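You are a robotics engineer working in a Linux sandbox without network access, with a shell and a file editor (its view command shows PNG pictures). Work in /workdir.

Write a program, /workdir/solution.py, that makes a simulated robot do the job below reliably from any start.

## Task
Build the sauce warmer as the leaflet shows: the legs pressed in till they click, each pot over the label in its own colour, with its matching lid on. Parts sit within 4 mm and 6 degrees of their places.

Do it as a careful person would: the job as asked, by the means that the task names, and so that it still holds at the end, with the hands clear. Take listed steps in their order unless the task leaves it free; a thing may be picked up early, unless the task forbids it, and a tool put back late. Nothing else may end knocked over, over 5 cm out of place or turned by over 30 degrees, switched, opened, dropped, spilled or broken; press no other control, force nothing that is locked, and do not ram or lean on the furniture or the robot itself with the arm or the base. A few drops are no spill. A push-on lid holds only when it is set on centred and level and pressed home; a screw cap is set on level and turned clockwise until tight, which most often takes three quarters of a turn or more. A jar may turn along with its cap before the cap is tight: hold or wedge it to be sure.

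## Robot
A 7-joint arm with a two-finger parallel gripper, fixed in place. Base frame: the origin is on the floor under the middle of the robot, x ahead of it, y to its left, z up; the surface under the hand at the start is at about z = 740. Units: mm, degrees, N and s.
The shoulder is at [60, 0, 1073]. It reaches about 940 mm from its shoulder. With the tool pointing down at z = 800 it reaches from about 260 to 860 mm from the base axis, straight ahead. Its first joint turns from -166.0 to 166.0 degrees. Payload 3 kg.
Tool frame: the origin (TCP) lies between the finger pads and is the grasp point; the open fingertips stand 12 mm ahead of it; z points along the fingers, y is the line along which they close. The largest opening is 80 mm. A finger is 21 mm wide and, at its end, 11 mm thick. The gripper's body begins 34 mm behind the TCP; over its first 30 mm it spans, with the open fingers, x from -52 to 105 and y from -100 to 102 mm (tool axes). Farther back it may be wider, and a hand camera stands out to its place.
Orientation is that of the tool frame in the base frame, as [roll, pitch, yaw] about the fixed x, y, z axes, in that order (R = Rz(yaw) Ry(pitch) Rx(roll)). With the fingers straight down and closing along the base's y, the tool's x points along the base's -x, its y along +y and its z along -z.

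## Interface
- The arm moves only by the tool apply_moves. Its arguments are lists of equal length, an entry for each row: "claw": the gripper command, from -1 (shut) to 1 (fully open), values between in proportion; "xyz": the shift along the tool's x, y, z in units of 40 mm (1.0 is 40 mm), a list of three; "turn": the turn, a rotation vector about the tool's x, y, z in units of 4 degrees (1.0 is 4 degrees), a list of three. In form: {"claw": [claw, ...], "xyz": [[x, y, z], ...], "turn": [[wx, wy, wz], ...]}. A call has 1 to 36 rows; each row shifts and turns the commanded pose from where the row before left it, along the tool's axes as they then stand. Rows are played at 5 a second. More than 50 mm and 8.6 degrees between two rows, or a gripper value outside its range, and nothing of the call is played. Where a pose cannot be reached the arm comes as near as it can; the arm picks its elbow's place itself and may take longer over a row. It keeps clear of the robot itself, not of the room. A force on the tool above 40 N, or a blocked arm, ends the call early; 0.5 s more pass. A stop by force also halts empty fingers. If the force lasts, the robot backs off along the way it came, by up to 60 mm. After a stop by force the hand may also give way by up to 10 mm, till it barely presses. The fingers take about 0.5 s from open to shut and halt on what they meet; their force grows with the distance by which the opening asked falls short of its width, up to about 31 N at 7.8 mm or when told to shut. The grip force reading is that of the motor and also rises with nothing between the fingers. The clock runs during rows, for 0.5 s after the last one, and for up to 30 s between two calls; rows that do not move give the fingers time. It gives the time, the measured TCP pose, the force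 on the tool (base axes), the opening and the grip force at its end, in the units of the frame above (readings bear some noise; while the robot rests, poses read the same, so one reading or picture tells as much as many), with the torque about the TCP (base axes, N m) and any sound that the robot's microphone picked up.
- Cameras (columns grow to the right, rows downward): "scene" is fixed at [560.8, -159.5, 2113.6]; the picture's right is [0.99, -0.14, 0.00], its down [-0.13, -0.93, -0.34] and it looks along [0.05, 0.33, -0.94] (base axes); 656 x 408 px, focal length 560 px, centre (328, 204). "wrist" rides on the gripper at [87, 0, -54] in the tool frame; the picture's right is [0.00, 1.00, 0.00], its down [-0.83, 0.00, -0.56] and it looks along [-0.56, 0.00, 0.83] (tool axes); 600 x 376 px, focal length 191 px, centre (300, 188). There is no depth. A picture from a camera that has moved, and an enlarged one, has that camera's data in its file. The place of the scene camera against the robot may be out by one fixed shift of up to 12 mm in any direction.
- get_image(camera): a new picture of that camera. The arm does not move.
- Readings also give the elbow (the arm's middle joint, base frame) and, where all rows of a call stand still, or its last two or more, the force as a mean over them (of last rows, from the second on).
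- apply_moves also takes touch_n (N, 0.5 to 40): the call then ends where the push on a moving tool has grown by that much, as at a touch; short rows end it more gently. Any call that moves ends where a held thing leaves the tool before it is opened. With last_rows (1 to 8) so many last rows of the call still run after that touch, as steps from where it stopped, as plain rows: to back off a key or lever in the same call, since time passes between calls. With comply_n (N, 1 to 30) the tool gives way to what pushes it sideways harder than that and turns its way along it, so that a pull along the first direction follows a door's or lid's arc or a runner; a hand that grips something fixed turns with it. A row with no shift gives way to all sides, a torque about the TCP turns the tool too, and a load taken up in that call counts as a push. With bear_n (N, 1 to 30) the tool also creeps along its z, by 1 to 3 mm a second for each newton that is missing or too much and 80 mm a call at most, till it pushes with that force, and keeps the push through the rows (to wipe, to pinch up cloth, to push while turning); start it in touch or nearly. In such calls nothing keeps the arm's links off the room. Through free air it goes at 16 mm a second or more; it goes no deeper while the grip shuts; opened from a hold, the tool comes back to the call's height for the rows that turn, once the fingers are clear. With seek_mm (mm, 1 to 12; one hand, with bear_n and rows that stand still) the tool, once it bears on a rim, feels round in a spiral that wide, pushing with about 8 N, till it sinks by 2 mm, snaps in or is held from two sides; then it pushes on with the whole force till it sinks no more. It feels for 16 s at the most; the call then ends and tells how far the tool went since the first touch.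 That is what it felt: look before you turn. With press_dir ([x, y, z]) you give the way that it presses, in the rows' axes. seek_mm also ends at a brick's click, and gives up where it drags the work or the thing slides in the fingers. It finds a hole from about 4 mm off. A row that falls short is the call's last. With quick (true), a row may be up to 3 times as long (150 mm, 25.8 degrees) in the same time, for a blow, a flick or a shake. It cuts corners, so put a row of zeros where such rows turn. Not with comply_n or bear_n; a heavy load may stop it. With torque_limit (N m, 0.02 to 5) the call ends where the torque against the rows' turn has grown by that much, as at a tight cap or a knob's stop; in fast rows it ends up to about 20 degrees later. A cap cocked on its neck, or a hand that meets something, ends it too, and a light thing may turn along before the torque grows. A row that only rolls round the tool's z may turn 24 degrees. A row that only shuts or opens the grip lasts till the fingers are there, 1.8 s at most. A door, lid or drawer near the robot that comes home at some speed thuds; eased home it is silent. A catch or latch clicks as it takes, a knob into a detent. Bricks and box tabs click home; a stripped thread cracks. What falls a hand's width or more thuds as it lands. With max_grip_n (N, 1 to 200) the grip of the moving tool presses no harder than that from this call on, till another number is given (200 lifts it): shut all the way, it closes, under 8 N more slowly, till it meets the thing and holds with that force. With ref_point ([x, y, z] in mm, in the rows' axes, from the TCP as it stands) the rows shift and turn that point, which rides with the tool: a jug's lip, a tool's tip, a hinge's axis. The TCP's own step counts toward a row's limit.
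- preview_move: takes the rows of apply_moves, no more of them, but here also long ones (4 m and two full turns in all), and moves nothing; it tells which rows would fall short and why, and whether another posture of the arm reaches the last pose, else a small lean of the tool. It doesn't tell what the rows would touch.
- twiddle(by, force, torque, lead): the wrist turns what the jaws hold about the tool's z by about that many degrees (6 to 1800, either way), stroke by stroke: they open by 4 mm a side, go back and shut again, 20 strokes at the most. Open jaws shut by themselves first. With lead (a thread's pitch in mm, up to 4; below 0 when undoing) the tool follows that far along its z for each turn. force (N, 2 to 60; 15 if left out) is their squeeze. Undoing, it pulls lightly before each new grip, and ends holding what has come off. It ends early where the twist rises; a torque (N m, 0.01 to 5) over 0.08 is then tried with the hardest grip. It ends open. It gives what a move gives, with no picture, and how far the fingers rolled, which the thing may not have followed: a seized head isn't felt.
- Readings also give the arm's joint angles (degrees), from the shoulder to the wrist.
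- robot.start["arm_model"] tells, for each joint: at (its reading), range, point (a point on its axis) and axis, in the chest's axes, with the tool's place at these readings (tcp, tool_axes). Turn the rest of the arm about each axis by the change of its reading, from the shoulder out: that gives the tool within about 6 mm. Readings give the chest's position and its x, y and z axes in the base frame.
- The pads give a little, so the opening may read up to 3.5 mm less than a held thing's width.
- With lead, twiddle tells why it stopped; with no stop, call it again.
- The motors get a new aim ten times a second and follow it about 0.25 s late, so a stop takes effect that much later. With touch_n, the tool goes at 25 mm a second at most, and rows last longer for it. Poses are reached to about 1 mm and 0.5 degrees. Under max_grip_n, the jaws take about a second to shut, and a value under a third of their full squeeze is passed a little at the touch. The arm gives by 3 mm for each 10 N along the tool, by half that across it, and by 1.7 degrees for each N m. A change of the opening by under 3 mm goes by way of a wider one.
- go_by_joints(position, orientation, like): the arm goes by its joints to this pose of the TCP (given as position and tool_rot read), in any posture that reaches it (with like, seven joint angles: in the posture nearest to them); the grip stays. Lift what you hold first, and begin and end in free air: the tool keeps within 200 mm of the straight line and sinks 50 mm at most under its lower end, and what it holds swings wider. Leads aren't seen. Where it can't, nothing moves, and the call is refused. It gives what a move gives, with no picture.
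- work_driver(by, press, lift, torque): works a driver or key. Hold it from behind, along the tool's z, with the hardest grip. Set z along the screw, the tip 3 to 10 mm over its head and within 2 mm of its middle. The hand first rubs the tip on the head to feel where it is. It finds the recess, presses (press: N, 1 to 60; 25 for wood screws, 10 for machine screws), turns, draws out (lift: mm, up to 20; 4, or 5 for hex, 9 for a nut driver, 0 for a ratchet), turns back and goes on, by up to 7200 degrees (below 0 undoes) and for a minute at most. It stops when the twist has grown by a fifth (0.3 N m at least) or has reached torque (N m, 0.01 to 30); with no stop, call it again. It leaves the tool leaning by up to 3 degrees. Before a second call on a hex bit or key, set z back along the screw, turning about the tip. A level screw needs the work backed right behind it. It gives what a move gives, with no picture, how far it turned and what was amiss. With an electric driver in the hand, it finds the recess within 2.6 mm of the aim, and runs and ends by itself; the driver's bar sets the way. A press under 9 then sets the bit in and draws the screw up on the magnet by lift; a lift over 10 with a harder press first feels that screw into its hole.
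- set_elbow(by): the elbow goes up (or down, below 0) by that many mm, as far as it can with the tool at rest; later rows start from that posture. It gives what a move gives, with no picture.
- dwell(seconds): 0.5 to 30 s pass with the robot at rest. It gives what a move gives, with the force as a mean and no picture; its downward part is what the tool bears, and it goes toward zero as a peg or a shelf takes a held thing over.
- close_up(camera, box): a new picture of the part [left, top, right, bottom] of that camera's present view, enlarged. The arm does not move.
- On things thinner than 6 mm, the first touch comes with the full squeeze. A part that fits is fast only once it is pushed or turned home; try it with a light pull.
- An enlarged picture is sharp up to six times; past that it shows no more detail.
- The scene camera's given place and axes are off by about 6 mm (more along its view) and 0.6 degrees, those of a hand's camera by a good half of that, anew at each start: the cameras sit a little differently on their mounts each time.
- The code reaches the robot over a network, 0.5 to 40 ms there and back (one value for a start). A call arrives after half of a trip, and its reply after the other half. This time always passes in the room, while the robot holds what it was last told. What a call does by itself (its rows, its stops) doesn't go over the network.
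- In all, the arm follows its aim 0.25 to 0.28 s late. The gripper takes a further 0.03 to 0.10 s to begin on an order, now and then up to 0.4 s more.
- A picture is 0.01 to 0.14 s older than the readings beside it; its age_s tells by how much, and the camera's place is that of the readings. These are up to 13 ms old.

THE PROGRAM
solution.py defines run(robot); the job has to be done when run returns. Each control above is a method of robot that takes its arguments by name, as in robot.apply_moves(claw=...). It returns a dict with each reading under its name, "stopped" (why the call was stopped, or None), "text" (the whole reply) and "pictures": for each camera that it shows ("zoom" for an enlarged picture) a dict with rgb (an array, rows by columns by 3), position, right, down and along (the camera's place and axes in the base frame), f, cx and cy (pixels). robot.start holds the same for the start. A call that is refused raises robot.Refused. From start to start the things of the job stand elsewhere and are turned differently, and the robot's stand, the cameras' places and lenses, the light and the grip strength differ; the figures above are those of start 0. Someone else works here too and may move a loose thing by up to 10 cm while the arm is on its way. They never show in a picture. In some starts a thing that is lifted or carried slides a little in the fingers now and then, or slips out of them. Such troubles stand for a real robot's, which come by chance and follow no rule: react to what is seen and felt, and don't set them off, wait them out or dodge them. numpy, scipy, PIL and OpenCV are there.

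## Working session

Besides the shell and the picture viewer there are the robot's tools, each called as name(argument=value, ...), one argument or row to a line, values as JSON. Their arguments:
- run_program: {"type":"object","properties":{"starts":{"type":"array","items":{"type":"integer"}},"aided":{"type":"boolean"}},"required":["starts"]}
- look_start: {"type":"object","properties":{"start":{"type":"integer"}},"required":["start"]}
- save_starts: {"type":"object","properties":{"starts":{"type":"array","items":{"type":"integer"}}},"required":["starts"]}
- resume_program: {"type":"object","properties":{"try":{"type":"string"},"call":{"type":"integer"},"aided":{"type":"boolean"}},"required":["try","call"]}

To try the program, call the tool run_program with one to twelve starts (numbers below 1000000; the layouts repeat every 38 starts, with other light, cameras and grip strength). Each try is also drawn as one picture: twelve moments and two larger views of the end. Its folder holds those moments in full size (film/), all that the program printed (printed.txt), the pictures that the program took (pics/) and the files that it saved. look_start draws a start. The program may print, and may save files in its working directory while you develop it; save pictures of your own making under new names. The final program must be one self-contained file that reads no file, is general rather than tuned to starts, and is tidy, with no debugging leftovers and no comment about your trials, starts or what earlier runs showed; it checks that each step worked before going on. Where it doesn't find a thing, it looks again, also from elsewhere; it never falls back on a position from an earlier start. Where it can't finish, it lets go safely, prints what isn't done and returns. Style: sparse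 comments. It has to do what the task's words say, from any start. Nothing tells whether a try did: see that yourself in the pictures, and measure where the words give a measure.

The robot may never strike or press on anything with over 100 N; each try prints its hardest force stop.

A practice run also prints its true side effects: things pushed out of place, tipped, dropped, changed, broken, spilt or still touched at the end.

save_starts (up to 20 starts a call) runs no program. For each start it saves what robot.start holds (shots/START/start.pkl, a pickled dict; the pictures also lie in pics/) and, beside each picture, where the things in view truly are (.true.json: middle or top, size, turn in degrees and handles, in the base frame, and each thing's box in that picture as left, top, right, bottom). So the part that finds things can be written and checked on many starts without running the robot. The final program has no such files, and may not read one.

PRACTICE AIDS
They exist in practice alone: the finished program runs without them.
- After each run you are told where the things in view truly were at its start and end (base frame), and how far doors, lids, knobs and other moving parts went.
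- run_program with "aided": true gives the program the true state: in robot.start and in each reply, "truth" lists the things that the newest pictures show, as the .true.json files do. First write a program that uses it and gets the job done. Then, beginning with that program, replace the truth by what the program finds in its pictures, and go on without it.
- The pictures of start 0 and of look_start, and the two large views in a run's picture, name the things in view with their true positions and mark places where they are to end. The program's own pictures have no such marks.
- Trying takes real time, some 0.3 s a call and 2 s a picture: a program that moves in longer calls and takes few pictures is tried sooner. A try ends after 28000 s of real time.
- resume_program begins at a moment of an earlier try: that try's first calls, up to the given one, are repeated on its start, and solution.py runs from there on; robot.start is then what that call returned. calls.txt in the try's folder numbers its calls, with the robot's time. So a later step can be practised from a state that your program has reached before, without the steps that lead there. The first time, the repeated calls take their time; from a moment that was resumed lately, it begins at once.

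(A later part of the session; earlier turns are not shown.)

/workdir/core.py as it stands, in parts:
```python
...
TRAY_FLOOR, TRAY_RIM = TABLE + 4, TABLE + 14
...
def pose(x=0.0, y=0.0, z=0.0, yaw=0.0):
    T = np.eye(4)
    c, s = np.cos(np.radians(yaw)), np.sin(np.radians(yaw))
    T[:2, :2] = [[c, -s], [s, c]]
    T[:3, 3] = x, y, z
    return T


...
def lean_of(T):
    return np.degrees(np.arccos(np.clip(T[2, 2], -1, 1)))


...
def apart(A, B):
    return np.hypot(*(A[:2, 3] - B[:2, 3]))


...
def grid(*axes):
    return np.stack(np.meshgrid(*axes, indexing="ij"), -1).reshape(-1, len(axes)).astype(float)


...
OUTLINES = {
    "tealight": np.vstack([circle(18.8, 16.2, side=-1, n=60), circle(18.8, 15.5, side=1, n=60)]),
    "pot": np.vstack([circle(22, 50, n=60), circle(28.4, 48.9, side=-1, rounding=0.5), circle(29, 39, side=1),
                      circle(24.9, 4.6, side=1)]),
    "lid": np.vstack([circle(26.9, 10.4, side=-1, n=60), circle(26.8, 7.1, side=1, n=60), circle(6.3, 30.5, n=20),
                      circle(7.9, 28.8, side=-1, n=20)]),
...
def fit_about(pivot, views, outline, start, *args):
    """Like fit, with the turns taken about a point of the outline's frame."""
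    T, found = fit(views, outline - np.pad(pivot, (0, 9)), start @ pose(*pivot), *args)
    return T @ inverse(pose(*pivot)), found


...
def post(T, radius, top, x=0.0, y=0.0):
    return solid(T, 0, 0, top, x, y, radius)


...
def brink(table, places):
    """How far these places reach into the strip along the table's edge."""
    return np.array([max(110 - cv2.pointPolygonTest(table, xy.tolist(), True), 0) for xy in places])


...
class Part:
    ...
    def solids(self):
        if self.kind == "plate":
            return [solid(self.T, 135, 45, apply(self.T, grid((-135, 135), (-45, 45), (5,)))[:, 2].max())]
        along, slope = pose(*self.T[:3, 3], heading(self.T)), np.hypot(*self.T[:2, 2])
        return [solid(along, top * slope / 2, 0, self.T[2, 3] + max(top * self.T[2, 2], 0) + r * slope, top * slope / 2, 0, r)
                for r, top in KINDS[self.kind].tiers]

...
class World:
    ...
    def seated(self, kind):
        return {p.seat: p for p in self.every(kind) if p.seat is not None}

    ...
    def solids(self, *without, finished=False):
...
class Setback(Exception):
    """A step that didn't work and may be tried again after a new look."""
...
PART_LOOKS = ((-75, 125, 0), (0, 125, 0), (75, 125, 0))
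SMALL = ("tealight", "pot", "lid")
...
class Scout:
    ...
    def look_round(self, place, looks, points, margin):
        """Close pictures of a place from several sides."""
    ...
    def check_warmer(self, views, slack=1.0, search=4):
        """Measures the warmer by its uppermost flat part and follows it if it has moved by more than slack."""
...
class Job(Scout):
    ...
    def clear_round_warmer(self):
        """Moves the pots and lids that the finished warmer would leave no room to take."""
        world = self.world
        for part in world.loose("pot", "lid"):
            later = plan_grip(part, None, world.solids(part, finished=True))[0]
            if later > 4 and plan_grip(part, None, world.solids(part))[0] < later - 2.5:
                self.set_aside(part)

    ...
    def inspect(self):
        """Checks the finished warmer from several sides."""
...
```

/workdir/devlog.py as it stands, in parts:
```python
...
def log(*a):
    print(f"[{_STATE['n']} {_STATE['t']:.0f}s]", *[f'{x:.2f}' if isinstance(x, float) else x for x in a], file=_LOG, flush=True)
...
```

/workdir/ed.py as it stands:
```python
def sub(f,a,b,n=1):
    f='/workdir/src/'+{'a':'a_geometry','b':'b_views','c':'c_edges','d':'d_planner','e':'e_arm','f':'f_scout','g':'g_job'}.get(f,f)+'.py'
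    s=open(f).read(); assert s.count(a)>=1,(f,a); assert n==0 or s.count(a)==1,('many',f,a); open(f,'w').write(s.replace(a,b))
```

```bash
cd /workdir && python3 - <<'E'
from ed import sub
sub('f','''        solids = np.vstack([self.world.solids(self.load)] + berths)
''','''        solids = np.vstack([self.world.solids(self.load), post(pose(), 2000, TRAY_FLOOR)] + berths)
''')
sub('g','(6 if part.kind == "leg" else 2) * brink(world.table, spots)','3 * brink(world.table, spots)')
sub('f','''        others = [p.T for p in world.parts if p.T is not None and p.kind in SMALL]
''','')
sub('f','''            if lean_of(T) > 35 and any(apart(centre, other) < 15 for other in others):
                return 0.0, T, z
''','''            lookalikes = SMALL if lean_of(T) > 35 else (part.kind,)
            if any(p.kind in lookalikes and p.T is not None and p is not part and apart(centre, p.T) < 15 for p in world.parts):
                return 0.0, T, z
''')
sub('g','''    def inspect(self):
        """Checks the finished warmer from several sides."""
        world = self.world
        views = self.look_round(world.seat("lid", 1), PART_LOOKS, grid((-135, 135), (-45, 45), (0,)), 12)
        if not self.check_warmer(views):
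            raise Setback("the warmer isn't where it was")
        for k, lid in world.seated("lid").items():
            seat = world.seat("lid", k, measured=False)
            T, found = fit_about((0, 0, 10), views, OUTLINES["lid"], seat, np.array([3, 3, 1.5, 2, 2, 0]), 4)
            log('inspect', lid.name, found, (T - seat)[:3, 3], lean_of(T))
            if found < 0.35 or apart(T, seat) > 5 or T[2, 3] > seat[2, 3] + 3.5 or lean_of(T) > 6:
                self.subject, lid.seat = lid, None
                raise Setback(f"the {lid.name} doesn't sit in its place")
''','''    def inspect(self, *kinds):
        """Checks from several sides that the parts of these kinds still sit in their places."""
        world = self.world
        views = self.look_round(world.seat("lid", 1), PART_LOOKS, grid((-135, 135), (-45, 45), (0, -80 * ("leg" in kinds))), 12)
        if not self.check_warmer(views):
            raise Setback("the warmer isn't where it was")
        for kind in kinds:
            for k, part in world.seated(kind).items():
                seat = world.seat(kind, k, measured=False)
                T, found = fit_about((0, 0, 10), views, OUTLINES[kind], seat, np.array([3, 3, 1.5, 2, 2, 0]), 4)
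                log('inspect', part.name, found, (T - seat)[:3, 3], lean_of(T))
                if found < 0.35 or apart(T, seat) > 5 or T[2, 3] > seat[2, 3] + 3.5 or lean_of(T) > 6:
                    self.subject, part.seat = part, None
                    raise Setback(f"the {part.name} doesn't sit in its place")
''')
sub('g','''                self.inspect()
''','''                self.inspect("lid")
''')
sub('g','''            self.clear_round_warmer()
        cost''','''            self.clear_round_warmer()
        if kind == "plate":
            self.inspect("tealight", "leg")
        cost''')
E
python3 build.py devlog.py x_stand.py
```

```text
(no output)
```

run_program(
  starts=[185,180,178],
  aided=true,
)

```text
start 185: the program ran to its end; ended at 525 s after 309 calls; force stops 0; side effects: none; picture: runs/049_start185/film.png
truly, at the start (base frame, mm): slate base middle [502.0, 391.0, 751.0], turned 142.0 degrees; warmer plate middle [206.0, 584.0, 758.0], turned 44.0 degrees; tealight middle [742.0, -45.0, 748.0], turned -1.0 degrees; red sauce pot middle [779.0, 89.0, 769.0], turned -75.0 degrees; red pot lid middle [742.0, 184.0, 759.0], turned 135.0 degrees; tealight middle [393.0, 306.0, 748.0], turned -145.0 degrees; black sauce pot middle [901.0, 159.0, 765.0], turned 17.0 degrees; black pot lid middle [547.0, 83.0, 759.0], turned -39.0 degrees; tealight middle [501.0, 200.0, 748.0], turned -157.0 degrees; pink sauce pot middle [696.0, 30.0, 769.0], turned 140.0 degrees; pink pot lid middle [610.0, 150.0, 759.0], turned -105.0 degrees; warmer leg middle [217.0, 443.0, 800.0], turned 134.0 degrees; warmer leg middle [260.0, 484.0, 800.0], turned 134.0 degrees; warmer leg middle [304.0, 525.0, 800.0], turned 134.0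 degrees; warmer leg middle [347.0, 567.0, 800.0], turned 134.0 degrees; green pot tray middle [679.0, 106.0, 747.0], turned -45.0 degrees
truly, at the end (base frame, mm): slate base middle [502.0, 391.0, 751.0], turned 142.0 degrees; warmer plate middle [206.0, 584.0, 758.0], turned 44.0 degrees; tealight middle [742.0, -45.0, 748.0], turned -1.0 degrees; red pot lid middle [742.0, 184.0, 759.0], turned 135.0 degrees; tealight middle [403.0, 300.0, 748.0], turned -143.0 degrees; black pot lid middle [547.0, 83.0, 759.0], turned -39.0 degrees; tealight middle [501.0, 200.0, 748.0], turned -157.0 degrees; pink sauce pot middle [696.0, 30.0, 769.0], turned 140.0 degrees; pink pot lid middle [610.0, 150.0, 759.0], turned -105.0 degrees; warmer leg middle [304.0, 338.0, 792.0], turned -148.0 degrees; warmer leg middle [260.0, 484.0, 800.0], turned 134.0 degrees; warmer leg middle [361.0, 321.0, 756.0], turned -105.0 degrees; warmer leg middle [347.0, 567.0, 800.0], turned 134.0 degrees; green leg tray middle [230.0, 559.0, 753.0], turned -46.0 degrees; warmer leaflet middle [631.0, 555.0, 873.0], turned -45.0 degrees
Done.

start 180: the program ran to its end; ended at 608 s after 337 calls; force stops 0; side effects: none; picture: runs/049_start180/film.png
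truly, at the start (base frame, mm): slate base middle [369.0, 381.0, 751.0], turned -42.0 degrees; warmer plate middle [137.0, 633.0, 758.0], turned 53.0 degrees; tealight middle [418.0, 535.0, 748.0], turned 107.0 degrees; red sauce pot middle [648.0, 226.0, 769.0], turned 136.0 degrees; red pot lid middle [489.0, 134.0, 759.0], turned 138.0 degrees; tealight middle [526.0, 465.0, 748.0], turned 3.0 degrees; black sauce pot middle [809.0, 157.0, 765.0], turned -101.0 degrees; black pot lid middle [599.0, 388.0, 755.0], turned -59.0 degrees; tealight middle [761.0, 307.0, 748.0], turned -148.0 degrees; pink sauce pot middle [710.0, 16.0, 765.0], turned -109.0 degrees; pink pot lid middle [603.0, 76.0, 759.0], turned -141.0 degrees; warmer leg middle [171.0, 495.0, 800.0], turned 143.0 degrees; warmer leg middle [207.0, 543.0, 800.0], turned 143.0 degrees; warmer leg middle [243.0, 591.0, 800.0], turned 143.0 degrees; warmer leg middle [279.0, 639.0, 800.0], turned 143.0 degrees; green pot tray middle [608.0, 177.0, 747.0], turned -45.0 degrees
truly, at the end (base frame, mm): slate base middle [369.0, 381.0, 751.0], turned -42.0 degrees; warmer plate middle [137.0, 633.0, 758.0], turned 53.0 degrees; tealight middle [418.0, 535.0, 748.0], turned 107.0 degrees; red sauce pot middle [648.0, 226.0, 769.0], turned 136.0 degrees; red pot lid middle [489.0, 134.0, 759.0], turned 138.0 degrees; tealight middle [526.0, 465.0, 748.0], turned 3.0 degrees; black sauce pot middle [809.0, 157.0, 765.0], turned -101.0 degrees; black pot lid middle [599.0, 388.0, 755.0], turned -59.0 degrees; tealight middle [761.0, 307.0, 748.0], turned -148.0 degrees; pink sauce pot middle [710.0, 16.0, 765.0], turned -109.0 degrees; pink pot lid middle [603.0, 76.0, 759.0], turned -141.0 degrees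; warmer leg middle [-97.0, 678.0, 746.0], turned 98.0 degrees; warmer leg middle [-39.0, 687.0, 792.0], turned 56.0 degrees; warmer leg middle [243.0, 591.0, 800.0], turned 143.0 degrees; warmer leg middle [279.0, 639.0, 800.0], turned 143.0 degrees; green leg tray middle [165.0, 612.0, 753.0], turned -37.0 degrees
Done.

start 178: the program ran to its end; ended at 484 s after 271 calls; force stops 0; side effects: none; picture: runs/049_start178/film.png
truly, at the start (base frame, mm): slate base middle [610.0, -15.0, 751.0], turned 170.0 degrees; warmer plate middle [609.0, 306.0, 758.0], turned 3.0 degrees; tealight middle [755.0, -176.0, 748.0], turned -76.0 degrees; red sauce pot middle [443.0, -177.0, 765.0], turned 13.0 degrees; red pot lid middle [645.0, -529.0, 755.0], turned 8.0 degrees; tealight middle [511.0, -312.0, 752.0], turned 170.0 degrees; black sauce pot middle [818.0, -418.0, 765.0], turned 157.0 degrees; black pot lid middle [522.0, -415.0, 759.0], turned -60.0 degrees; tealight middle [666.0, -304.0, 752.0], turned -123.0 degrees; pink sauce pot middle [571.0, -160.0, 765.0], turned -29.0 degrees; pink pot lid middle [608.0, -424.0, 759.0], turned -141.0 degrees; warmer leg middle [525.0, 192.0, 800.0], turned 93.0 degrees; warmer leg middle [585.0, 195.0, 800.0], turned 93.0 degrees; warmer leg middle [645.0, 198.0, 800.0], turned 93.0 degrees; warmer leg middle [705.0, 202.0, 800.0], turned 93.0 degrees; green pot tray middle [605.0, -355.0, 747.0], turned -90.0 degrees
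truly, at the end (base frame, mm): slate base middle [610.0, -15.0, 751.0], turned 170.0 degrees; warmer plate middle [609.0, 306.0, 758.0], turned 3.0 degrees; tealight middle [755.0, -176.0, 748.0], turned -76.0 degrees; red sauce pot middle [443.0, -177.0, 765.0], turned 13.0 degrees; red pot lid middle [645.0, -529.0, 755.0], turned 8.0 degrees; tealight middle [511.0, -312.0, 752.0], turned 170.0 degrees; black sauce pot middle [818.0, -418.0, 765.0], turned 157.0 degrees; black pot lid middle [522.0, -415.0, 759.0], turned -60.0 degrees; tealight middle [666.0, -304.0, 752.0], turned -123.0 degrees; pink sauce pot middle [571.0, -160.0, 765.0], turned -29.0 degrees; pink pot lid middle [608.0, -424.0, 759.0], turned -141.0 degrees; warmer leg middle [537.0, 425.0, 746.0], turned 71.0 degrees; warmer leg middle [585.0, 195.0, 800.0], turned 93.0 degrees; warmer leg middle [516.0, 480.0, 792.0], turned -69.0 degrees; warmer leg middle [550.0, 529.0, 747.0], turned 140.0 degrees; green leg tray middle [611.0, 271.0, 753.0], turned -87.0 degrees
Done.
```

```bash
cd /workdir && grep -hE "TELL (down|OK|SETB|END)" runs/049*/log.txt | sed -E 's/ +/ /g' | cut -c1-80 | head -40
```

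```text
[76 128s] TELL OK
[122 215s] TELL OK
[184 330s] TELL down lean 0 (0, [0.0, 0.0, 0.0]) gap 10.90
[193 345s] TELL OK
[252 456s] TELL down lean 0 (0, [1.0, 0.0, -0.0]) gap 10.90
[262 471s] TELL OK
[75 126s] TELL OK
[155 273s] TELL down lean 0 (1, [0.0, -2.0, -2.0]) gap 10.60
[164 287s] TELL OK
[224 399s] TELL down lean 90 (91, [1.0, -0.0, -0.0]) gap 10.80
[241 428s] TELL down lean 0 (0, [1.0, -0.0, -1.0]) gap 11.30
[250 443s] TELL OK
[319 580s] TELL down lean 0 (1, [1.0, 1.0, -2.0]) gap 10.80
[329 597s] TELL OK
[72 123s] TELL OK
[120 212s] TELL down lean 90 (90, [1.0, -0.0, 1.0]) gap 10.90
[137 239s] TELL down lean 0 (0, [2.0, -0.0, 0.0]) gap 10.80
[147 254s] TELL OK
[197 342s] TELL down lean 90 (91, [-0.0, 1.0, 1.0]) gap 10.60
[212 367s] TELL down lean 0 (0, [1.0, 0.0, -1.0]) gap 10.90
[221 381s] TELL OK
[278 475s] TELL down lean 90 (90, [1.0, 0.0, 1.0]) gap 10.80
[293 501s] TELL down lean 0 (0, [0.0, 0.0, 1.0]) gap 10.90
[301 513s] TELL OK
```

```bash
cd /workdir && python3 build.py devlog.py && rm -rf runs/04[4-9]*/pics; cat t_end.py | head -30
```

```text
import pickle,glob,sys,numpy as np
np.set_printoptions(suppress=True,precision=1,linewidth=200)
for d in sorted(glob.glob(f'runs/{sys.argv[1]}*')):
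    try: C=pickle.load(open(d+'/calls.pkl','rb'))
    except FileNotFoundError: continue
    last={}; first=None
    for n,_,_,r in C:
        for t in r.get('truth') or []:
            last[t['name']]=t
            if t['name']=='slate base' and first is None: first=t
    if 'slate base' not in last: continue
    b=last['slate base']; a=np.radians(b['yaw']); R=np.array([[np.cos(a),np.sin(a)],[-np.sin(a),np.cos(a)]])
    row=[]
    for k,t in last.items():
        if 'plate' in k or 'pot' in k and 'tray' not in k:
            p=R@(np.array(t['centre'][:2])-b['centre'][:2]); p[0]=(p[0]+41.1)%82.2-41.1; p[1]=abs(p[1])-8.4
            row.append((k.split()[-1][:2]+k[0],p))
    print(d[-9:],'base moved',np.subtract(b['centre'],first['centre'])[:2],' '.join(f'{k}{p}' for k,p in sorted(row,key=lambda r:r[0])))
```

run_program(
  starts=[212,213,214,215,216,217,218,219],
  aided=true,
)

```text
start 212: the program ran to its end; ended at 428 s after 313 calls; force stops 0; side effects: none; picture: runs/050_start212/film.png
truly, at the start (base frame, mm): slate base middle [474.0, 501.0, 751.0], turned -63.0 degrees; warmer plate middle [161.0, 679.0, 758.0], turned 47.0 degrees; tealight middle [631.0, 239.0, 752.0], turned -85.0 degrees; red sauce pot middle [677.0, 170.0, 769.0], turned -98.0 degrees; red pot lid middle [698.0, 295.0, 759.0], turned -129.0 degrees; tealight middle [608.0, 116.0, 752.0], turned 144.0 degrees; black sauce pot middle [782.0, 345.0, 765.0], turned -154.0 degrees; black pot lid middle [734.0, 80.0, 755.0], turned 76.0 degrees; tealight middle [316.0, 377.0, 748.0], turned 12.0 degrees; pink sauce pot middle [381.0, 292.0, 765.0], turned 73.0 degrees; pink pot lid middle [474.0, 264.0, 755.0], turned -132.0 degrees; warmer leg middle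 [182.0, 538.0, 800.0], turned 137.0 degrees; warmer leg middle [222.0, 582.0, 800.0], turned 137.0 degrees; warmer leg middle [263.0, 627.0, 800.0], turned 137.0 degrees; warmer leg middle [303.0, 671.0, 800.0], turned 137.0 degrees; green leg tray middle [187.0, 655.0, 753.0], turned -43.0 degrees
truly, at the end (base frame, mm): slate base middle [473.0, 501.0, 751.0], turned -63.0 degrees; warmer plate middle [481.0, 505.0, 842.0], turned -64.0 degrees; red sauce pot middle [444.0, 577.0, 832.0], turned -50.0 degrees; red pot lid middle [443.0, 577.0, 865.0], turned -97.0 degrees; black sauce pot middle [481.0, 504.0, 832.0], turned -128.0 degrees; black pot lid middle [481.0, 504.0, 865.0], turned 118.0 degrees; pink sauce pot middle [517.0, 430.0, 832.0], turned 75.0 degrees; pink pot lid middle [518.0, 431.0, 865.0], turned -121.0 degrees; warmer leg middle [395.0, 600.0, 800.0], turned 121.0 degrees; warmer leg middle [456.0, 630.0, 800.0], turned 121.0 degrees; warmer leg middle [506.0, 378.0, 800.0], turned 106.0 degrees; warmer leg middle [567.0, 409.0, 800.0], turned 106.0 degrees; warmer leaflet middle [663.0, 638.0, 873.0], turned -45.0 degrees; green leg tray middle [187.0, 655.0, 753.0], turned -43.0 degrees
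Done.

start 213: the program ran to its end; ended at 410 s after 300 calls; force stops 0; side effects: none; picture: runs/050_start213/film.png
truly, at the start (base frame, mm): slate base middle [446.0, 474.0, 751.0], turned -41.0 degrees; warmer plate middle [209.0, 718.0, 758.0], turned 45.0 degrees; tealight middle [601.0, 63.0, 748.0], turned -42.0 degrees; red sauce pot middle [586.0, 535.0, 765.0], turned 39.0 degrees; red pot lid middle [742.0, 325.0, 759.0], turned 135.0 degrees; tealight middle [282.0, 394.0, 748.0], turned 76.0 degrees; black sauce pot middle [822.0, 391.0, 765.0], turned 150.0 degrees; black pot lid middle [402.0, 328.0, 755.0], turned 32.0 degrees; tealight middle [656.0, 355.0, 752.0], turned -164.0 degrees; pink sauce pot middle [561.0, 182.0, 769.0], turned -151.0 degrees; pink pot lid middle [808.0, 290.0, 759.0], turned 49.0 degrees; warmer leg middle [265.0, 619.0, 800.0], turned 135.0 degrees; warmer leg middle [308.0, 661.0, 800.0], turned 135.0 degrees; warmer leg middle [350.0, 704.0, 800.0], turned 135.0 degrees; green pot tray middle [679.0, 247.0, 747.0], turned -45.0 degrees
truly, at the end (base frame, mm): slate base middle [446.0, 474.0, 751.0], turned -41.0 degrees; warmer plate middle [452.0, 481.0, 842.0], turned -41.0 degrees; red sauce pot middle [389.0, 534.0, 832.0], turned 54.0 degrees; red pot lid middle [389.0, 534.0, 865.0], turned 169.0 degrees; black sauce pot middle [452.0, 480.0, 832.0], turned 119.0 degrees; black pot lid middle [452.0, 481.0, 865.0], turned 41.0 degrees; pink sauce pot middle [515.0, 427.0, 832.0], turned -128.0 degrees; pink pot lid middle [515.0, 427.0, 865.0], turned 73.0 degrees; warmer leg middle [335.0, 535.0, 800.0], turned 125.0 degrees; warmer leg middle [380.0, 587.0, 800.0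], turned 125.0 degrees; warmer leg middle [523.0, 374.0, 800.0], turned 105.0 degrees; warmer leg middle [568.0, 425.0, 800.0], turned 110.0 degrees; warmer leaflet middle [673.0, 704.0, 873.0], turned -44.0 degrees; green leg tray middle [233.0, 693.0, 753.0], turned -45.0 degrees
Done.

start 214: the program ran to its end; ended at 518 s after 376 calls; force stops 0; side effects: none; picture: runs/050_start214/film.png
truly, at the start (base frame, mm): slate base middle [528.0, 409.0, 751.0], turned -46.0 degrees; warmer plate middle [260.0, 648.0, 758.0], turned 49.0 degrees; tealight middle [655.0, 466.0, 748.0], turned -161.0 degrees; red sauce pot middle [653.0, 148.0, 769.0], turned -168.0 degrees; red pot lid middle [882.0, 189.0, 759.0], turned -115.0 degrees; tealight middle [725.0, 57.0, 752.0], turned -2.0 degrees; black sauce pot middle [872.0, 345.0, 765.0], turned -56.0 degrees; black pot lid middle [422.0, 293.0, 755.0], turned -53.0 degrees; tealight middle [522.0, 219.0, 748.0], turned 180.0 degrees; pink sauce pot middle [831.0, 44.0, 765.0], turned -42.0 degrees; pink pot lid middle [702.0, 224.0, 759.0], turned 41.0 degrees; warmer leg middle [284.0, 508.0, 800.0], turned 139.0 degrees; warmer leg middle [324.0, 553.0, 800.0], turned 139.0 degrees; warmer leg middle [363.0, 599.0, 800.0], turned 139.0 degrees; warmer leg middle [402.0, 644.0, 800.0], turned 139.0 degrees
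truly, at the end (base frame, mm): slate base middle [528.0, 409.0, 751.0], turned -47.0 degrees; warmer plate middle [534.0, 416.0, 842.0], turned -47.0 degrees; red sauce pot middle [477.0, 475.0, 832.0], turned -134.0 degrees; red pot lid middle [477.0, 475.0, 865.0], turned -78.0 degrees; black sauce pot middle [535.0, 415.0, 832.0], turned -113.0 degrees; black pot lid middle [534.0, 414.0, 865.0], turned -49.0 degrees; pink sauce pot middle [589.0, 355.0, 832.0], turned -8.0 degrees; pink pot lid middle [589.0, 356.0, 865.0], turned 55.0 degrees; warmer leg middle [424.0, 482.0, 800.0], turned 123.0 degrees; warmer leg middle [473.0, 529.0, 800.0], turned 127.0 degrees; warmer leg middle [594.0, 302.0, 800.0], turned 104.0 degrees; warmer leg middle [644.0, 349.0, 800.0], turned 108.0 degrees; warmer leaflet middle [721.0, 630.0, 873.0], turned -40.0 degrees; green leg tray middle [287.0, 625.0, 753.0], turned -41.0 degrees; green pot tray middle [750.0, 177.0, 747.0], turned -45.0 degrees
Setback: the red lid isn't where it was
Done.

start 215: the program ran to its end; ended at 542 s after 378 calls; force stops 0; side effects: none; picture: runs/050_start215/film.png
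truly, at the start (base frame, mm): slate base middle [402.0, 362.0, 751.0], turned 53.0 degrees; warmer plate middle [103.0, 673.0, 758.0], turned 55.0 degrees; tealight middle [548.0, 117.0, 752.0], turned 46.0 degrees; red sauce pot middle [591.0, 177.0, 769.0], turned -123.0 degrees; red pot lid middle [711.0, 371.0, 755.0], turned 27.0 degrees; tealight middle [794.0, 268.0, 748.0], turned 119.0 degrees; black sauce pot middle [488.0, 209.0, 769.0], turned 88.0 degrees; black pot lid middle [722.0, 143.0, 755.0], turned -50.0 degrees; tealight middle [348.0, 495.0, 748.0], turned -164.0 degrees; pink sauce pot middle [649.0, 38.0, 765.0], turned -151.0 degrees; pink pot lid middle [578.0, 317.0, 759.0], turned -45.0 degrees; warmer leg middle [141.0, 536.0, 800.0], turned 145.0 degrees; warmer leg middle [176.0, 585.0, 800.0], turned 145.0 degrees; warmer leg middle [210.0, 634.0, 800.0], turned 145.0 degrees; warmer leg middle [245.0, 684.0, 800.0], turned 145.0 degrees; green pot tray middle [573.0, 212.0, 747.0], turned -45.0 degrees
truly, at the end (base frame, mm): slate base middle [402.0, 362.0, 751.0], turned 53.0 degrees; warmer plate middle [395.0, 368.0, 842.0], turned 53.0 degrees; tealight middle [395.0, 366.0, 764.0], turned 79.0 degrees; red sauce pot middle [346.0, 301.0, 832.0], turned -94.0 degrees; red pot lid middle [346.0, 300.0, 865.0], turned 48.0 degrees; tealight middle [445.0, 432.0, 764.0], turned 146.0 degrees; black sauce pot middle [395.0, 367.0, 832.0], turned 111.0 degrees; black pot lid middle [395.0, 367.0, 865.0], turned -15.0 degrees; tealight middle [347.0, 301.0, 764.0], turned -176.0 degrees; pink sauce pot middle [444.0, 432.0, 832.0], turned -109.0 degrees; pink pot lid middle [445.0, 433.0, 865.0], turned -27.0 degrees;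 warmer leg middle [348.0, 247.0, 800.0], turned 104.0 degrees; warmer leg middle [294.0, 288.0, 800.0], turned 90.0 degrees; warmer leg middle [496.0, 446.0, 800.0], turned 114.0 degrees; warmer leg middle [442.0, 487.0, 800.0], turned 94.0 degrees; green pot tray middle [573.0, 212.0, 747.0], turned -45.0 degrees
Setback: the fingers met something above the tealight
Setback: the red lid isn't held any more
Setback: a move ended early (stopped in row 9: the held thing left the tool; the commanded pose is now the measured one)
Done.

start 216: the program ran to its end; ended at 417 s after 306 calls; force stops 0; side effects: none; picture: runs/050_start216/film.png
truly, at the start (base frame, mm): slate base middle [610.0, -15.0, 751.0], turned 170.0 degrees; warmer plate middle [609.0, 306.0, 758.0], turned 3.0 degrees; tealight middle [755.0, -176.0, 748.0], turned -76.0 degrees; red sauce pot middle [443.0, -177.0, 765.0], turned 13.0 degrees; red pot lid middle [645.0, -529.0, 755.0], turned 8.0 degrees; tealight middle [511.0, -312.0, 752.0], turned 170.0 degrees; black sauce pot middle [818.0, -418.0, 765.0], turned 157.0 degrees; black pot lid middle [522.0, -415.0, 759.0], turned -60.0 degrees; tealight middle [666.0, -304.0, 752.0], turned -123.0 degrees; pink sauce pot middle [571.0, -160.0, 765.0], turned -29.0 degrees; pink pot lid middle [608.0, -424.0, 759.0], turned -141.0 degrees; warmer leg middle [525.0, 192.0, 800.0], turned 93.0 degrees; warmer leg middle [585.0, 195.0, 800.0], turned 93.0 degrees; warmer leg middle [645.0, 198.0, 800.0], turned 93.0 degrees; warmer leg middle [705.0, 202.0, 800.0], turned 93.0 degrees; green leg tray middle [611.0, 271.0, 753.0], turned -87.0 degrees
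truly, at the end (base frame, mm): slate base middle [610.0, -15.0, 751.0], turned 170.0 degrees; warmer plate middle [609.0, -24.0, 842.0], turned -10.0 degrees; red sauce pot middle [690.0, -37.0, 832.0], turned 33.0 degrees; red pot lid middle [690.0, -37.0, 865.0], turned 47.0 degrees; black sauce pot middle [609.0, -23.0, 832.0], turned 112.0 degrees; black pot lid middle [610.0, -23.0, 865.0], turned -21.0 degrees; pink sauce pot middle [528.0, -9.0, 832.0], turned -15.0 degrees; pink pot lid middle [529.0, -9.0, 865.0], turned -105.0 degrees; warmer leg middle [737.0, -12.0, 800.0], turned 69.0 degrees; warmer leg middle [493.0, 32.0, 800.0], turned 79.0 degrees; warmer leg middle [480.0, -35.0, 800.0], turned 95.0 degrees; warmer leg middle [724.0, -79.0, 800.0], turned 75.0 degrees; warmer leaflet middle [919.0, 12.0, 873.0], turned -88.0 degrees; green leg tray middle [611.0, 271.0, 753.0], turned -87.0 degrees
Done.

start 217: the program ran to its end; ended at 448 s after 324 calls; force stops 0; side effects: none; picture: runs/050_start217/film.png
truly, at the start (base frame, mm): slate base middle [477.0, 327.0, 751.0], turned -47.0 degrees; warmer plate middle [196.0, 584.0, 758.0], turned 49.0 degrees; tealight middle [403.0, 233.0, 748.0], turned 142.0 degrees; red sauce pot middle [829.0, 265.0, 765.0], turned 42.0 degrees; red pot lid middle [712.0, 190.0, 759.0], turned -8.0 degrees; tealight middle [526.0, 462.0, 748.0], turned 152.0 degrees; black sauce pot middle [805.0, 100.0, 769.0], turned 125.0 degrees; black pot lid middle [573.0, 127.0, 759.0], turned 41.0 degrees; tealight middle [596.0, 402.0, 748.0], turned 106.0 degrees; pink sauce pot middle [667.0, -111.0, 765.0], turned -103.0 degrees; pink pot lid middle [713.0, 45.0, 759.0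], turned 119.0 degrees; warmer leg middle [220.0, 444.0, 800.0], turned 139.0 degrees; warmer leg middle [260.0, 489.0, 800.0], turned 139.0 degrees; warmer leg middle [299.0, 534.0, 800.0], turned 139.0 degrees; warmer leg middle [338.0, 580.0, 800.0], turned 139.0 degrees; green leg tray middle [222.0, 561.0, 753.0], turned -41.0 degrees
truly, at the end (base frame, mm): slate base middle [477.0, 327.0, 751.0], turned -47.0 degrees; warmer plate middle [484.0, 332.0, 842.0], turned -47.0 degrees; red sauce pot middle [428.0, 392.0, 832.0], turned 50.0 degrees; red pot lid middle [427.0, 392.0, 865.0], turned 25.0 degrees; black sauce pot middle [483.0, 331.0, 832.0], turned 152.0 degrees; black pot lid middle [482.0, 331.0, 865.0], turned 66.0 degrees; pink sauce pot middle [540.0, 272.0, 832.0], turned -65.0 degrees; pink pot lid middle [539.0, 271.0, 865.0], turned 147.0 degrees; warmer leg middle [374.0, 400.0, 800.0], turned 118.0 degrees; warmer leg middle [424.0, 447.0, 800.0], turned 123.0 degrees; warmer leg middle [543.0, 219.0, 800.0], turned 97.0 degrees; warmer leg middle [593.0, 265.0, 800.0], turned 103.0 degrees; warmer leaflet middle [688.0, 524.0, 873.0], turned -46.0 degrees; green pot tray middle [679.0, 106.0, 747.0], turned -45.0 degrees
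Done.

start 218: the program ran to its end; ended at 405 s after 299 calls; force stops 0; side effects: none; picture: runs/050_start218/film.png
truly, at the start (base frame, mm): slate base middle [369.0, 381.0, 751.0], turned -42.0 degrees; warmer plate middle [137.0, 633.0, 758.0], turned 53.0 degrees; tealight middle [418.0, 535.0, 748.0], turned 107.0 degrees; red sauce pot middle [648.0, 226.0, 769.0], turned 136.0 degrees; red pot lid middle [489.0, 134.0, 759.0], turned 138.0 degrees; tealight middle [526.0, 465.0, 748.0], turned 3.0 degrees; black sauce pot middle [809.0, 157.0, 765.0], turned -101.0 degrees; black pot lid middle [599.0, 388.0, 755.0], turned -59.0 degrees; tealight middle [761.0, 307.0, 748.0], turned -148.0 degrees; pink sauce pot middle [710.0, 16.0, 765.0], turned -109.0 degrees; pink pot lid middle [603.0, 76.0, 759.0], turned -141.0 degrees; warmer leg middle [171.0, 495.0, 800.0], turned 143.0 degrees; warmer leg middle [207.0, 543.0, 800.0], turned 143.0 degrees; warmer leg middle [243.0, 591.0, 800.0], turned 143.0 degrees; warmer leg middle [279.0, 639.0, 800.0], turned 143.0 degrees; green pot tray middle [608.0, 177.0, 747.0], turned -45.0 degrees
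truly, at the end (base frame, mm): slate base middle [368.0, 381.0, 751.0], turned -42.0 degrees; warmer plate middle [375.0, 388.0, 842.0], turned -42.0 degrees; red sauce pot middle [313.0, 442.0, 832.0], turned 174.0 degrees; red pot lid middle [313.0, 443.0, 865.0], turned -179.0 degrees; black sauce pot middle [374.0, 388.0, 832.0], turned -62.0 degrees; black pot lid middle [375.0, 388.0, 865.0], turned -45.0 degrees; pink sauce pot middle [436.0, 332.0, 832.0], turned -70.0 degrees; pink pot lid middle [436.0, 333.0, 865.0], turned -108.0 degrees; warmer leg middle [259.0, 444.0, 800.0], turned 134.0 degrees; warmer leg middle [304.0, 495.0, 800.0], turned 133.0 degrees; warmer leg middle [444.0, 279.0, 800.0], turned 108.0 degrees; warmer leg middle [489.0, 330.0, 800.0], turned 108.0 degrees; warmer leaflet middle [528.0, 700.0, 873.0], turned -46.0 degrees; green leg tray middle [165.0, 612.0, 753.0], turned -37.0 degrees; green pot tray middle [608.0, 177.0, 747.0], turned -45.0 degrees
Done.

start 219: the program ran to its end; ended at 464 s after 339 calls; force stops 0; side effects: none; picture: runs/050_start219/film.png
truly, at the start (base frame, mm): slate base middle [359.0, 536.0, 751.0], turned 45.0 degrees; warmer plate middle [127.0, 728.0, 758.0], turned 48.0 degrees; tealight middle [736.0, 425.0, 748.0], turned 109.0 degrees; red sauce pot middle [760.0, 176.0, 765.0], turned 158.0 degrees; red pot lid middle [487.0, 200.0, 759.0], turned -50.0 degrees; tealight middle [670.0, 228.0, 752.0], turned 161.0 degrees; black sauce pot middle [733.0, 298.0, 769.0], turned -118.0 degrees; black pot lid middle [544.0, 522.0, 755.0], turned -85.0 degrees; tealight middle [669.0, 96.0, 748.0], turned -170.0 degrees; pink sauce pot middle [396.0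, 384.0, 765.0], turned -48.0 degrees; pink pot lid middle [406.0, 278.0, 755.0], turned 103.0 degrees; warmer leg middle [148.0, 588.0, 800.0], turned 138.0 degrees; warmer leg middle [188.0, 632.0, 800.0], turned 138.0 degrees; warmer leg middle [228.0, 677.0, 800.0], turned 138.0 degrees; warmer leg middle [268.0, 721.0, 800.0], turned 138.0 degrees; green pot tray middle [608.0, 247.0, 747.0], turned -45.0 degrees
truly, at the end (base frame, mm): slate base middle [358.0, 537.0, 751.0], turned 44.0 degrees; warmer plate middle [352.0, 543.0, 842.0], turned 44.0 degrees; red sauce pot middle [292.0, 487.0, 832.0], turned -153.0 degrees; red pot lid middle [293.0, 487.0, 865.0], turned -11.0 degrees; black sauce pot middle [352.0, 544.0, 832.0], turned -79.0 degrees; black pot lid middle [353.0, 544.0, 865.0], turned -70.0 degrees; pink sauce pot middle [410.0, 600.0, 832.0], turned -39.0 degrees; pink pot lid middle [409.0, 600.0, 865.0], turned 122.0 degrees; warmer leg middle [288.0, 431.0, 800.0], turned 119.0 degrees; warmer leg middle [240.0, 480.0, 800.0], turned 135.0 degrees; warmer leg middle [465.0, 605.0, 800.0], turned 120.0 degrees; warmer leg middle [417.0, 654.0, 800.0], turned 140.0 degrees; warmer leaflet middle [616.0, 692.0, 873.0], turned -45.0 degrees; green leg tray middle [152.0, 705.0, 753.0], turned -42.0 degrees
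Setback: the black lid isn't where it was
Done.
```

```bash
cd /workdir; ls; cp -r src tmp/src_v9; grep -h inspect runs/050*/log.txt | head -80; wc -l src/*.py
```

```text
build.py
calls.py
core.py
dev.py
devlog.py
devv.py
drawlay.py
ed.py
hd.py
lay.py
lib0.py
ll.sh
mont.py
moved.py
pics
probe.py
runs
shots
sl.sh
solution.py
src
start0
t_arm.py
t_arm2.py
t_arm3.py
t_bend.py
t_bias.py
t_bp.py
t_cal.py
t_cal2.py
t_cal3.py
t_col.py
t_det.py
t_det2.py
t_drop.py
t_dry.py
t_end.py
t_end2.py
t_fall.py
t_fall2.py
t_fall3.py
t_fall4.py
t_fl.py
t_follow.py
t_free.py
t_free2.py
t_geo.py
t_geom.py
t_geom2.py
t_h2.py
t_h3.py
t_h3v.py
t_h5.py
t_hand.py
t_hl.py
t_hold.py
t_leg.py
t_lg.py
t_lg2.py
t_lg3.py
t_lg4.py
t_lie.py
t_low.py
t_path.py
t_pin.py
t_pl.py
t_pl2.py
t_pl3.py
t_plan.py
t_route.py
t_show.py
t_slide.py
t_stand.py
t_tab.py
t_tea.py
t_top.py
t_tr.py
t_wb.py
t_wb2.py
t_why.py
t_wick.py
tmp
x_drop.py
x_force.py
x_hold.py
x_lay.py
x_piv.py
x_resume.py
x_scat.py
x_see.py
x_slip.py
x_stand.py
[165 220s] inspect tealight 1.00 [0.47 0.5  0.15] 2.18
[165 220s] inspect tealight 0.99 [0.32 1.24 0.45] 2.53
[165 220s] inspect tealight 0.99 [-0.41 -0.11  0.68] 2.82
[165 220s] inspect leg 0.67 [ 0.48  0.12 -0.83] 0.39
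[165 220s] inspect leg 0.66 [-0.23 -0.37 -0.45] 0.24
[165 220s] inspect leg 0.75 [ 0.54 -0.69 -0.72] 0.67
[165 220s] inspect leg 0.81 [ 0.1   0.45 -0.85] 0.32
[312 426s] inspect red lid 0.55 [-0.74 -1.21  0.45] 4.20
[312 426s] inspect black lid 0.69 [-0.21  0.44 -0.83] 2.99
[312 426s] inspect pink lid 0.68 [-0.32  0.8   0.07] 0.16
[160 213s] inspect tealight 1.00 [ 0.29  0.82 -0.22] 1.15
[160 213s] inspect tealight 1.00 [ 0.6  -0.95 -0.06] 0.65
[160 213s] inspect tealight 1.00 [ 0.51 -0.7  -0.16] 1.30
[160 213s] inspect leg 0.72 [-0.33 -0.1  -1.18] 0.33
[160 213s] inspect leg 0.83 [ 0.23 -0.32 -0.47] 0.51
[160 213s] inspect leg 0.84 [-0.28  0.19 -0.22] 0.16
[160 213s] inspect leg 0.73 [ 0.22 -0.21 -1.5 ] 0.19
[299 408s] inspect red lid 0.70 [ 0.4  -0.71  0.51] 1.22
[299 408s] inspect black lid 0.68 [ 0.13 -0.01 -0.02] 0.82
[299 408s] inspect pink lid 0.69 [1.01 0.47 0.18] 0.45
[209 281s] inspect tealight 1.00 [-0.21  0.52 -0.17] 2.03
[209 281s] inspect tealight 1.00 [-1.09 -0.35  0.07] 1.85
[209 281s] inspect tealight 0.99 [ 0.15 -1.33  0.24] 2.71
[209 281s] inspect leg 0.64 [-1.02  0.76 -0.9 ] 0.91
[209 281s] inspect leg 0.89 [0.04 0.67 0.09] 0.29
[209 281s] inspect leg 0.83 [ 0.01  0.65 -0.77] 0.13
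[209 281s] inspect leg 0.65 [ 0.94 -0.18 -1.27] 0.27
[375 517s] inspect red lid 0.63 [ 0.36 -0.91  0.65] 0.95
[375 517s] inspect black lid 0.66 [ 0.81 -0.61 -0.46] 0.89
[375 517s] inspect pink lid 0.68 [-0.29  0.25 -0.33] 0.49
[190 268s] inspect tealight 1.00 [ 0.7  -0.78  0.01] 0.89
[190 268s] inspect tealight 1.00 [ 0.1  -0.59  0.04] 1.96
[190 268s] inspect tealight 1.00 [ 0.95 -0.61  0.1 ] 2.12
[190 268s] inspect leg 0.76 [ 0.37 -0.28 -0.54] 0.28
[190 268s] inspect leg 0.73 [ 0.4   0.34 -0.32] 0.25
[190 268s] inspect leg 0.78 [ 0.29 -0.21  0.54] 0.23
[190 268s] inspect leg 0.71 [ 0.51 -0.3   0.94] 0.39
[377 540s] inspect red lid 0.61 [-0.29 -1.56 -0.52] 1.06
[377 540s] inspect black lid 0.72 [ 0.47 -0.69 -0.35] 0.95
[377 540s] inspect pink lid 0.71 [ 0.96  0.06 -0.38] 2.55
[158 210s] inspect tealight 1.00 [-0.26  0.79 -0.35] 1.26
[158 210s] inspect tealight 1.00 [-0.75  0.9  -0.36] 0.46
[158 210s] inspect tealight 1.00 [ 0.25  1.08 -0.36] 1.60
[158 210s] inspect leg 0.69 [ 0.21 -0.01 -0.68] 0.05
[158 210s] inspect leg 0.85 [ 0.08 -0.13  0.34] 0.45
[158 210s] inspect leg 0.75 [-0.21 -0.01  0.83] 0.11
[158 210s] inspect leg 0.75 [ 0.1  -0.13 -1.04] 0.21
[305 415s] inspect red lid 0.80 [ 0.71  1.18 -0.75] 0.51
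[305 415s] inspect black lid 0.76 [ 1.42  0.95 -0.07] 1.24
[305 415s] inspect pink lid 0.68 [ 0.92  0.68 -0.73] 0.27
[175 236s] inspect tealight 1.00 [ 0.62  0.36 -0.03] 2.28
[175 236s] inspect tealight 0.95 [ 0.88 -0.96  0.71] 3.90
[175 236s] inspect tealight 0.97 [ 0.53 -0.84  0.51] 2.68
[175 236s] inspect leg 0.75 [ 0.02  0.14 -1.21] 0.49
[175 236s] inspect leg 0.55 [ 1.19  0.11 -1.2 ] 0.51
[175 236s] inspect leg 0.86 [ 0.09  0.25 -0.25] 0.44
[175 236s] inspect leg 0.69 [ 0.22 -0.1   0.07] 0.82
[323 446s] inspect red lid 0.61 [-1.22  0.45 -1.67] 0.24
[323 446s] inspect black lid 0.61 [-1.47 -1.69 -0.59] 0.80
[323 446s] inspect pink lid 0.64 [ 0.41 -2.15 -0.78] 0.87
[158 207s] inspect tealight 1.00 [-0.32 -0.02 -0.2 ] 1.62
[158 207s] inspect tealight 1.00 [ 0.42 -0.01  0.03] 2.52
[158 207s] inspect tealight 1.00 [-0.32  1.15 -0.14] 0.97
[158 207s] inspect leg 0.73 [ 1.01 -0.19 -1.34] 0.94
[158 207s] inspect leg 0.67 [ 0.09  0.42 -1.41] 0.50
[158 207s] inspect leg 0.85 [ 0.48  0.91 -0.62] 0.27
[158 207s] inspect leg 0.61 [ 1.46  0.25 -1.51] 0.36
[298 404s] inspect red lid 0.75 [ 0.51  1.91 -0.86] 0.60
[298 404s] inspect black lid 0.62 [ 1.06  0.83 -0.39] 1.51
[298 404s] inspect pink lid 0.72 [ 0.73  0.74 -0.35] 0.32
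[175 232s] inspect tealight 1.00 [ 0.28  0.4  -0.44] 0.55
[175 232s] inspect tealight 1.00 [-0.67 -0.55 -0.25] 0.65
[175 232s] inspect tealight 1.00 [ 0.25 -0.07 -0.49] 0.52
[175 232s] inspect leg 0.76 [ 0.54 -0.26  1.42] 0.13
[175 232s] inspect leg 0.75 [ 0.25  0.09 -0.49] 0.24
[175 232s] inspect leg 0.78 [ 0.85 -0.52  0.61] 0.51
[175 232s] inspect leg 0.67 [ 0.03 -0.28 -0.69] 0.59
[338 462s] inspect red lid 0.68 [-0.38  2.04  0.3 ] 2.70
[338 462s] inspect black lid 0.73 [ 0.79  1.37 -0.04] 0.95
[338 462s] inspect pink lid 0.77 [-1.17 -0.05 -0.66] 0.22
   94 src/a_geometry.py
  263 src/b_views.py
  216 src/c_edges.py
  446 src/d_planner.py
   95 src/e_arm.py
  311 src/f_scout.py
  390 src/g_job.py
 1815 total
```

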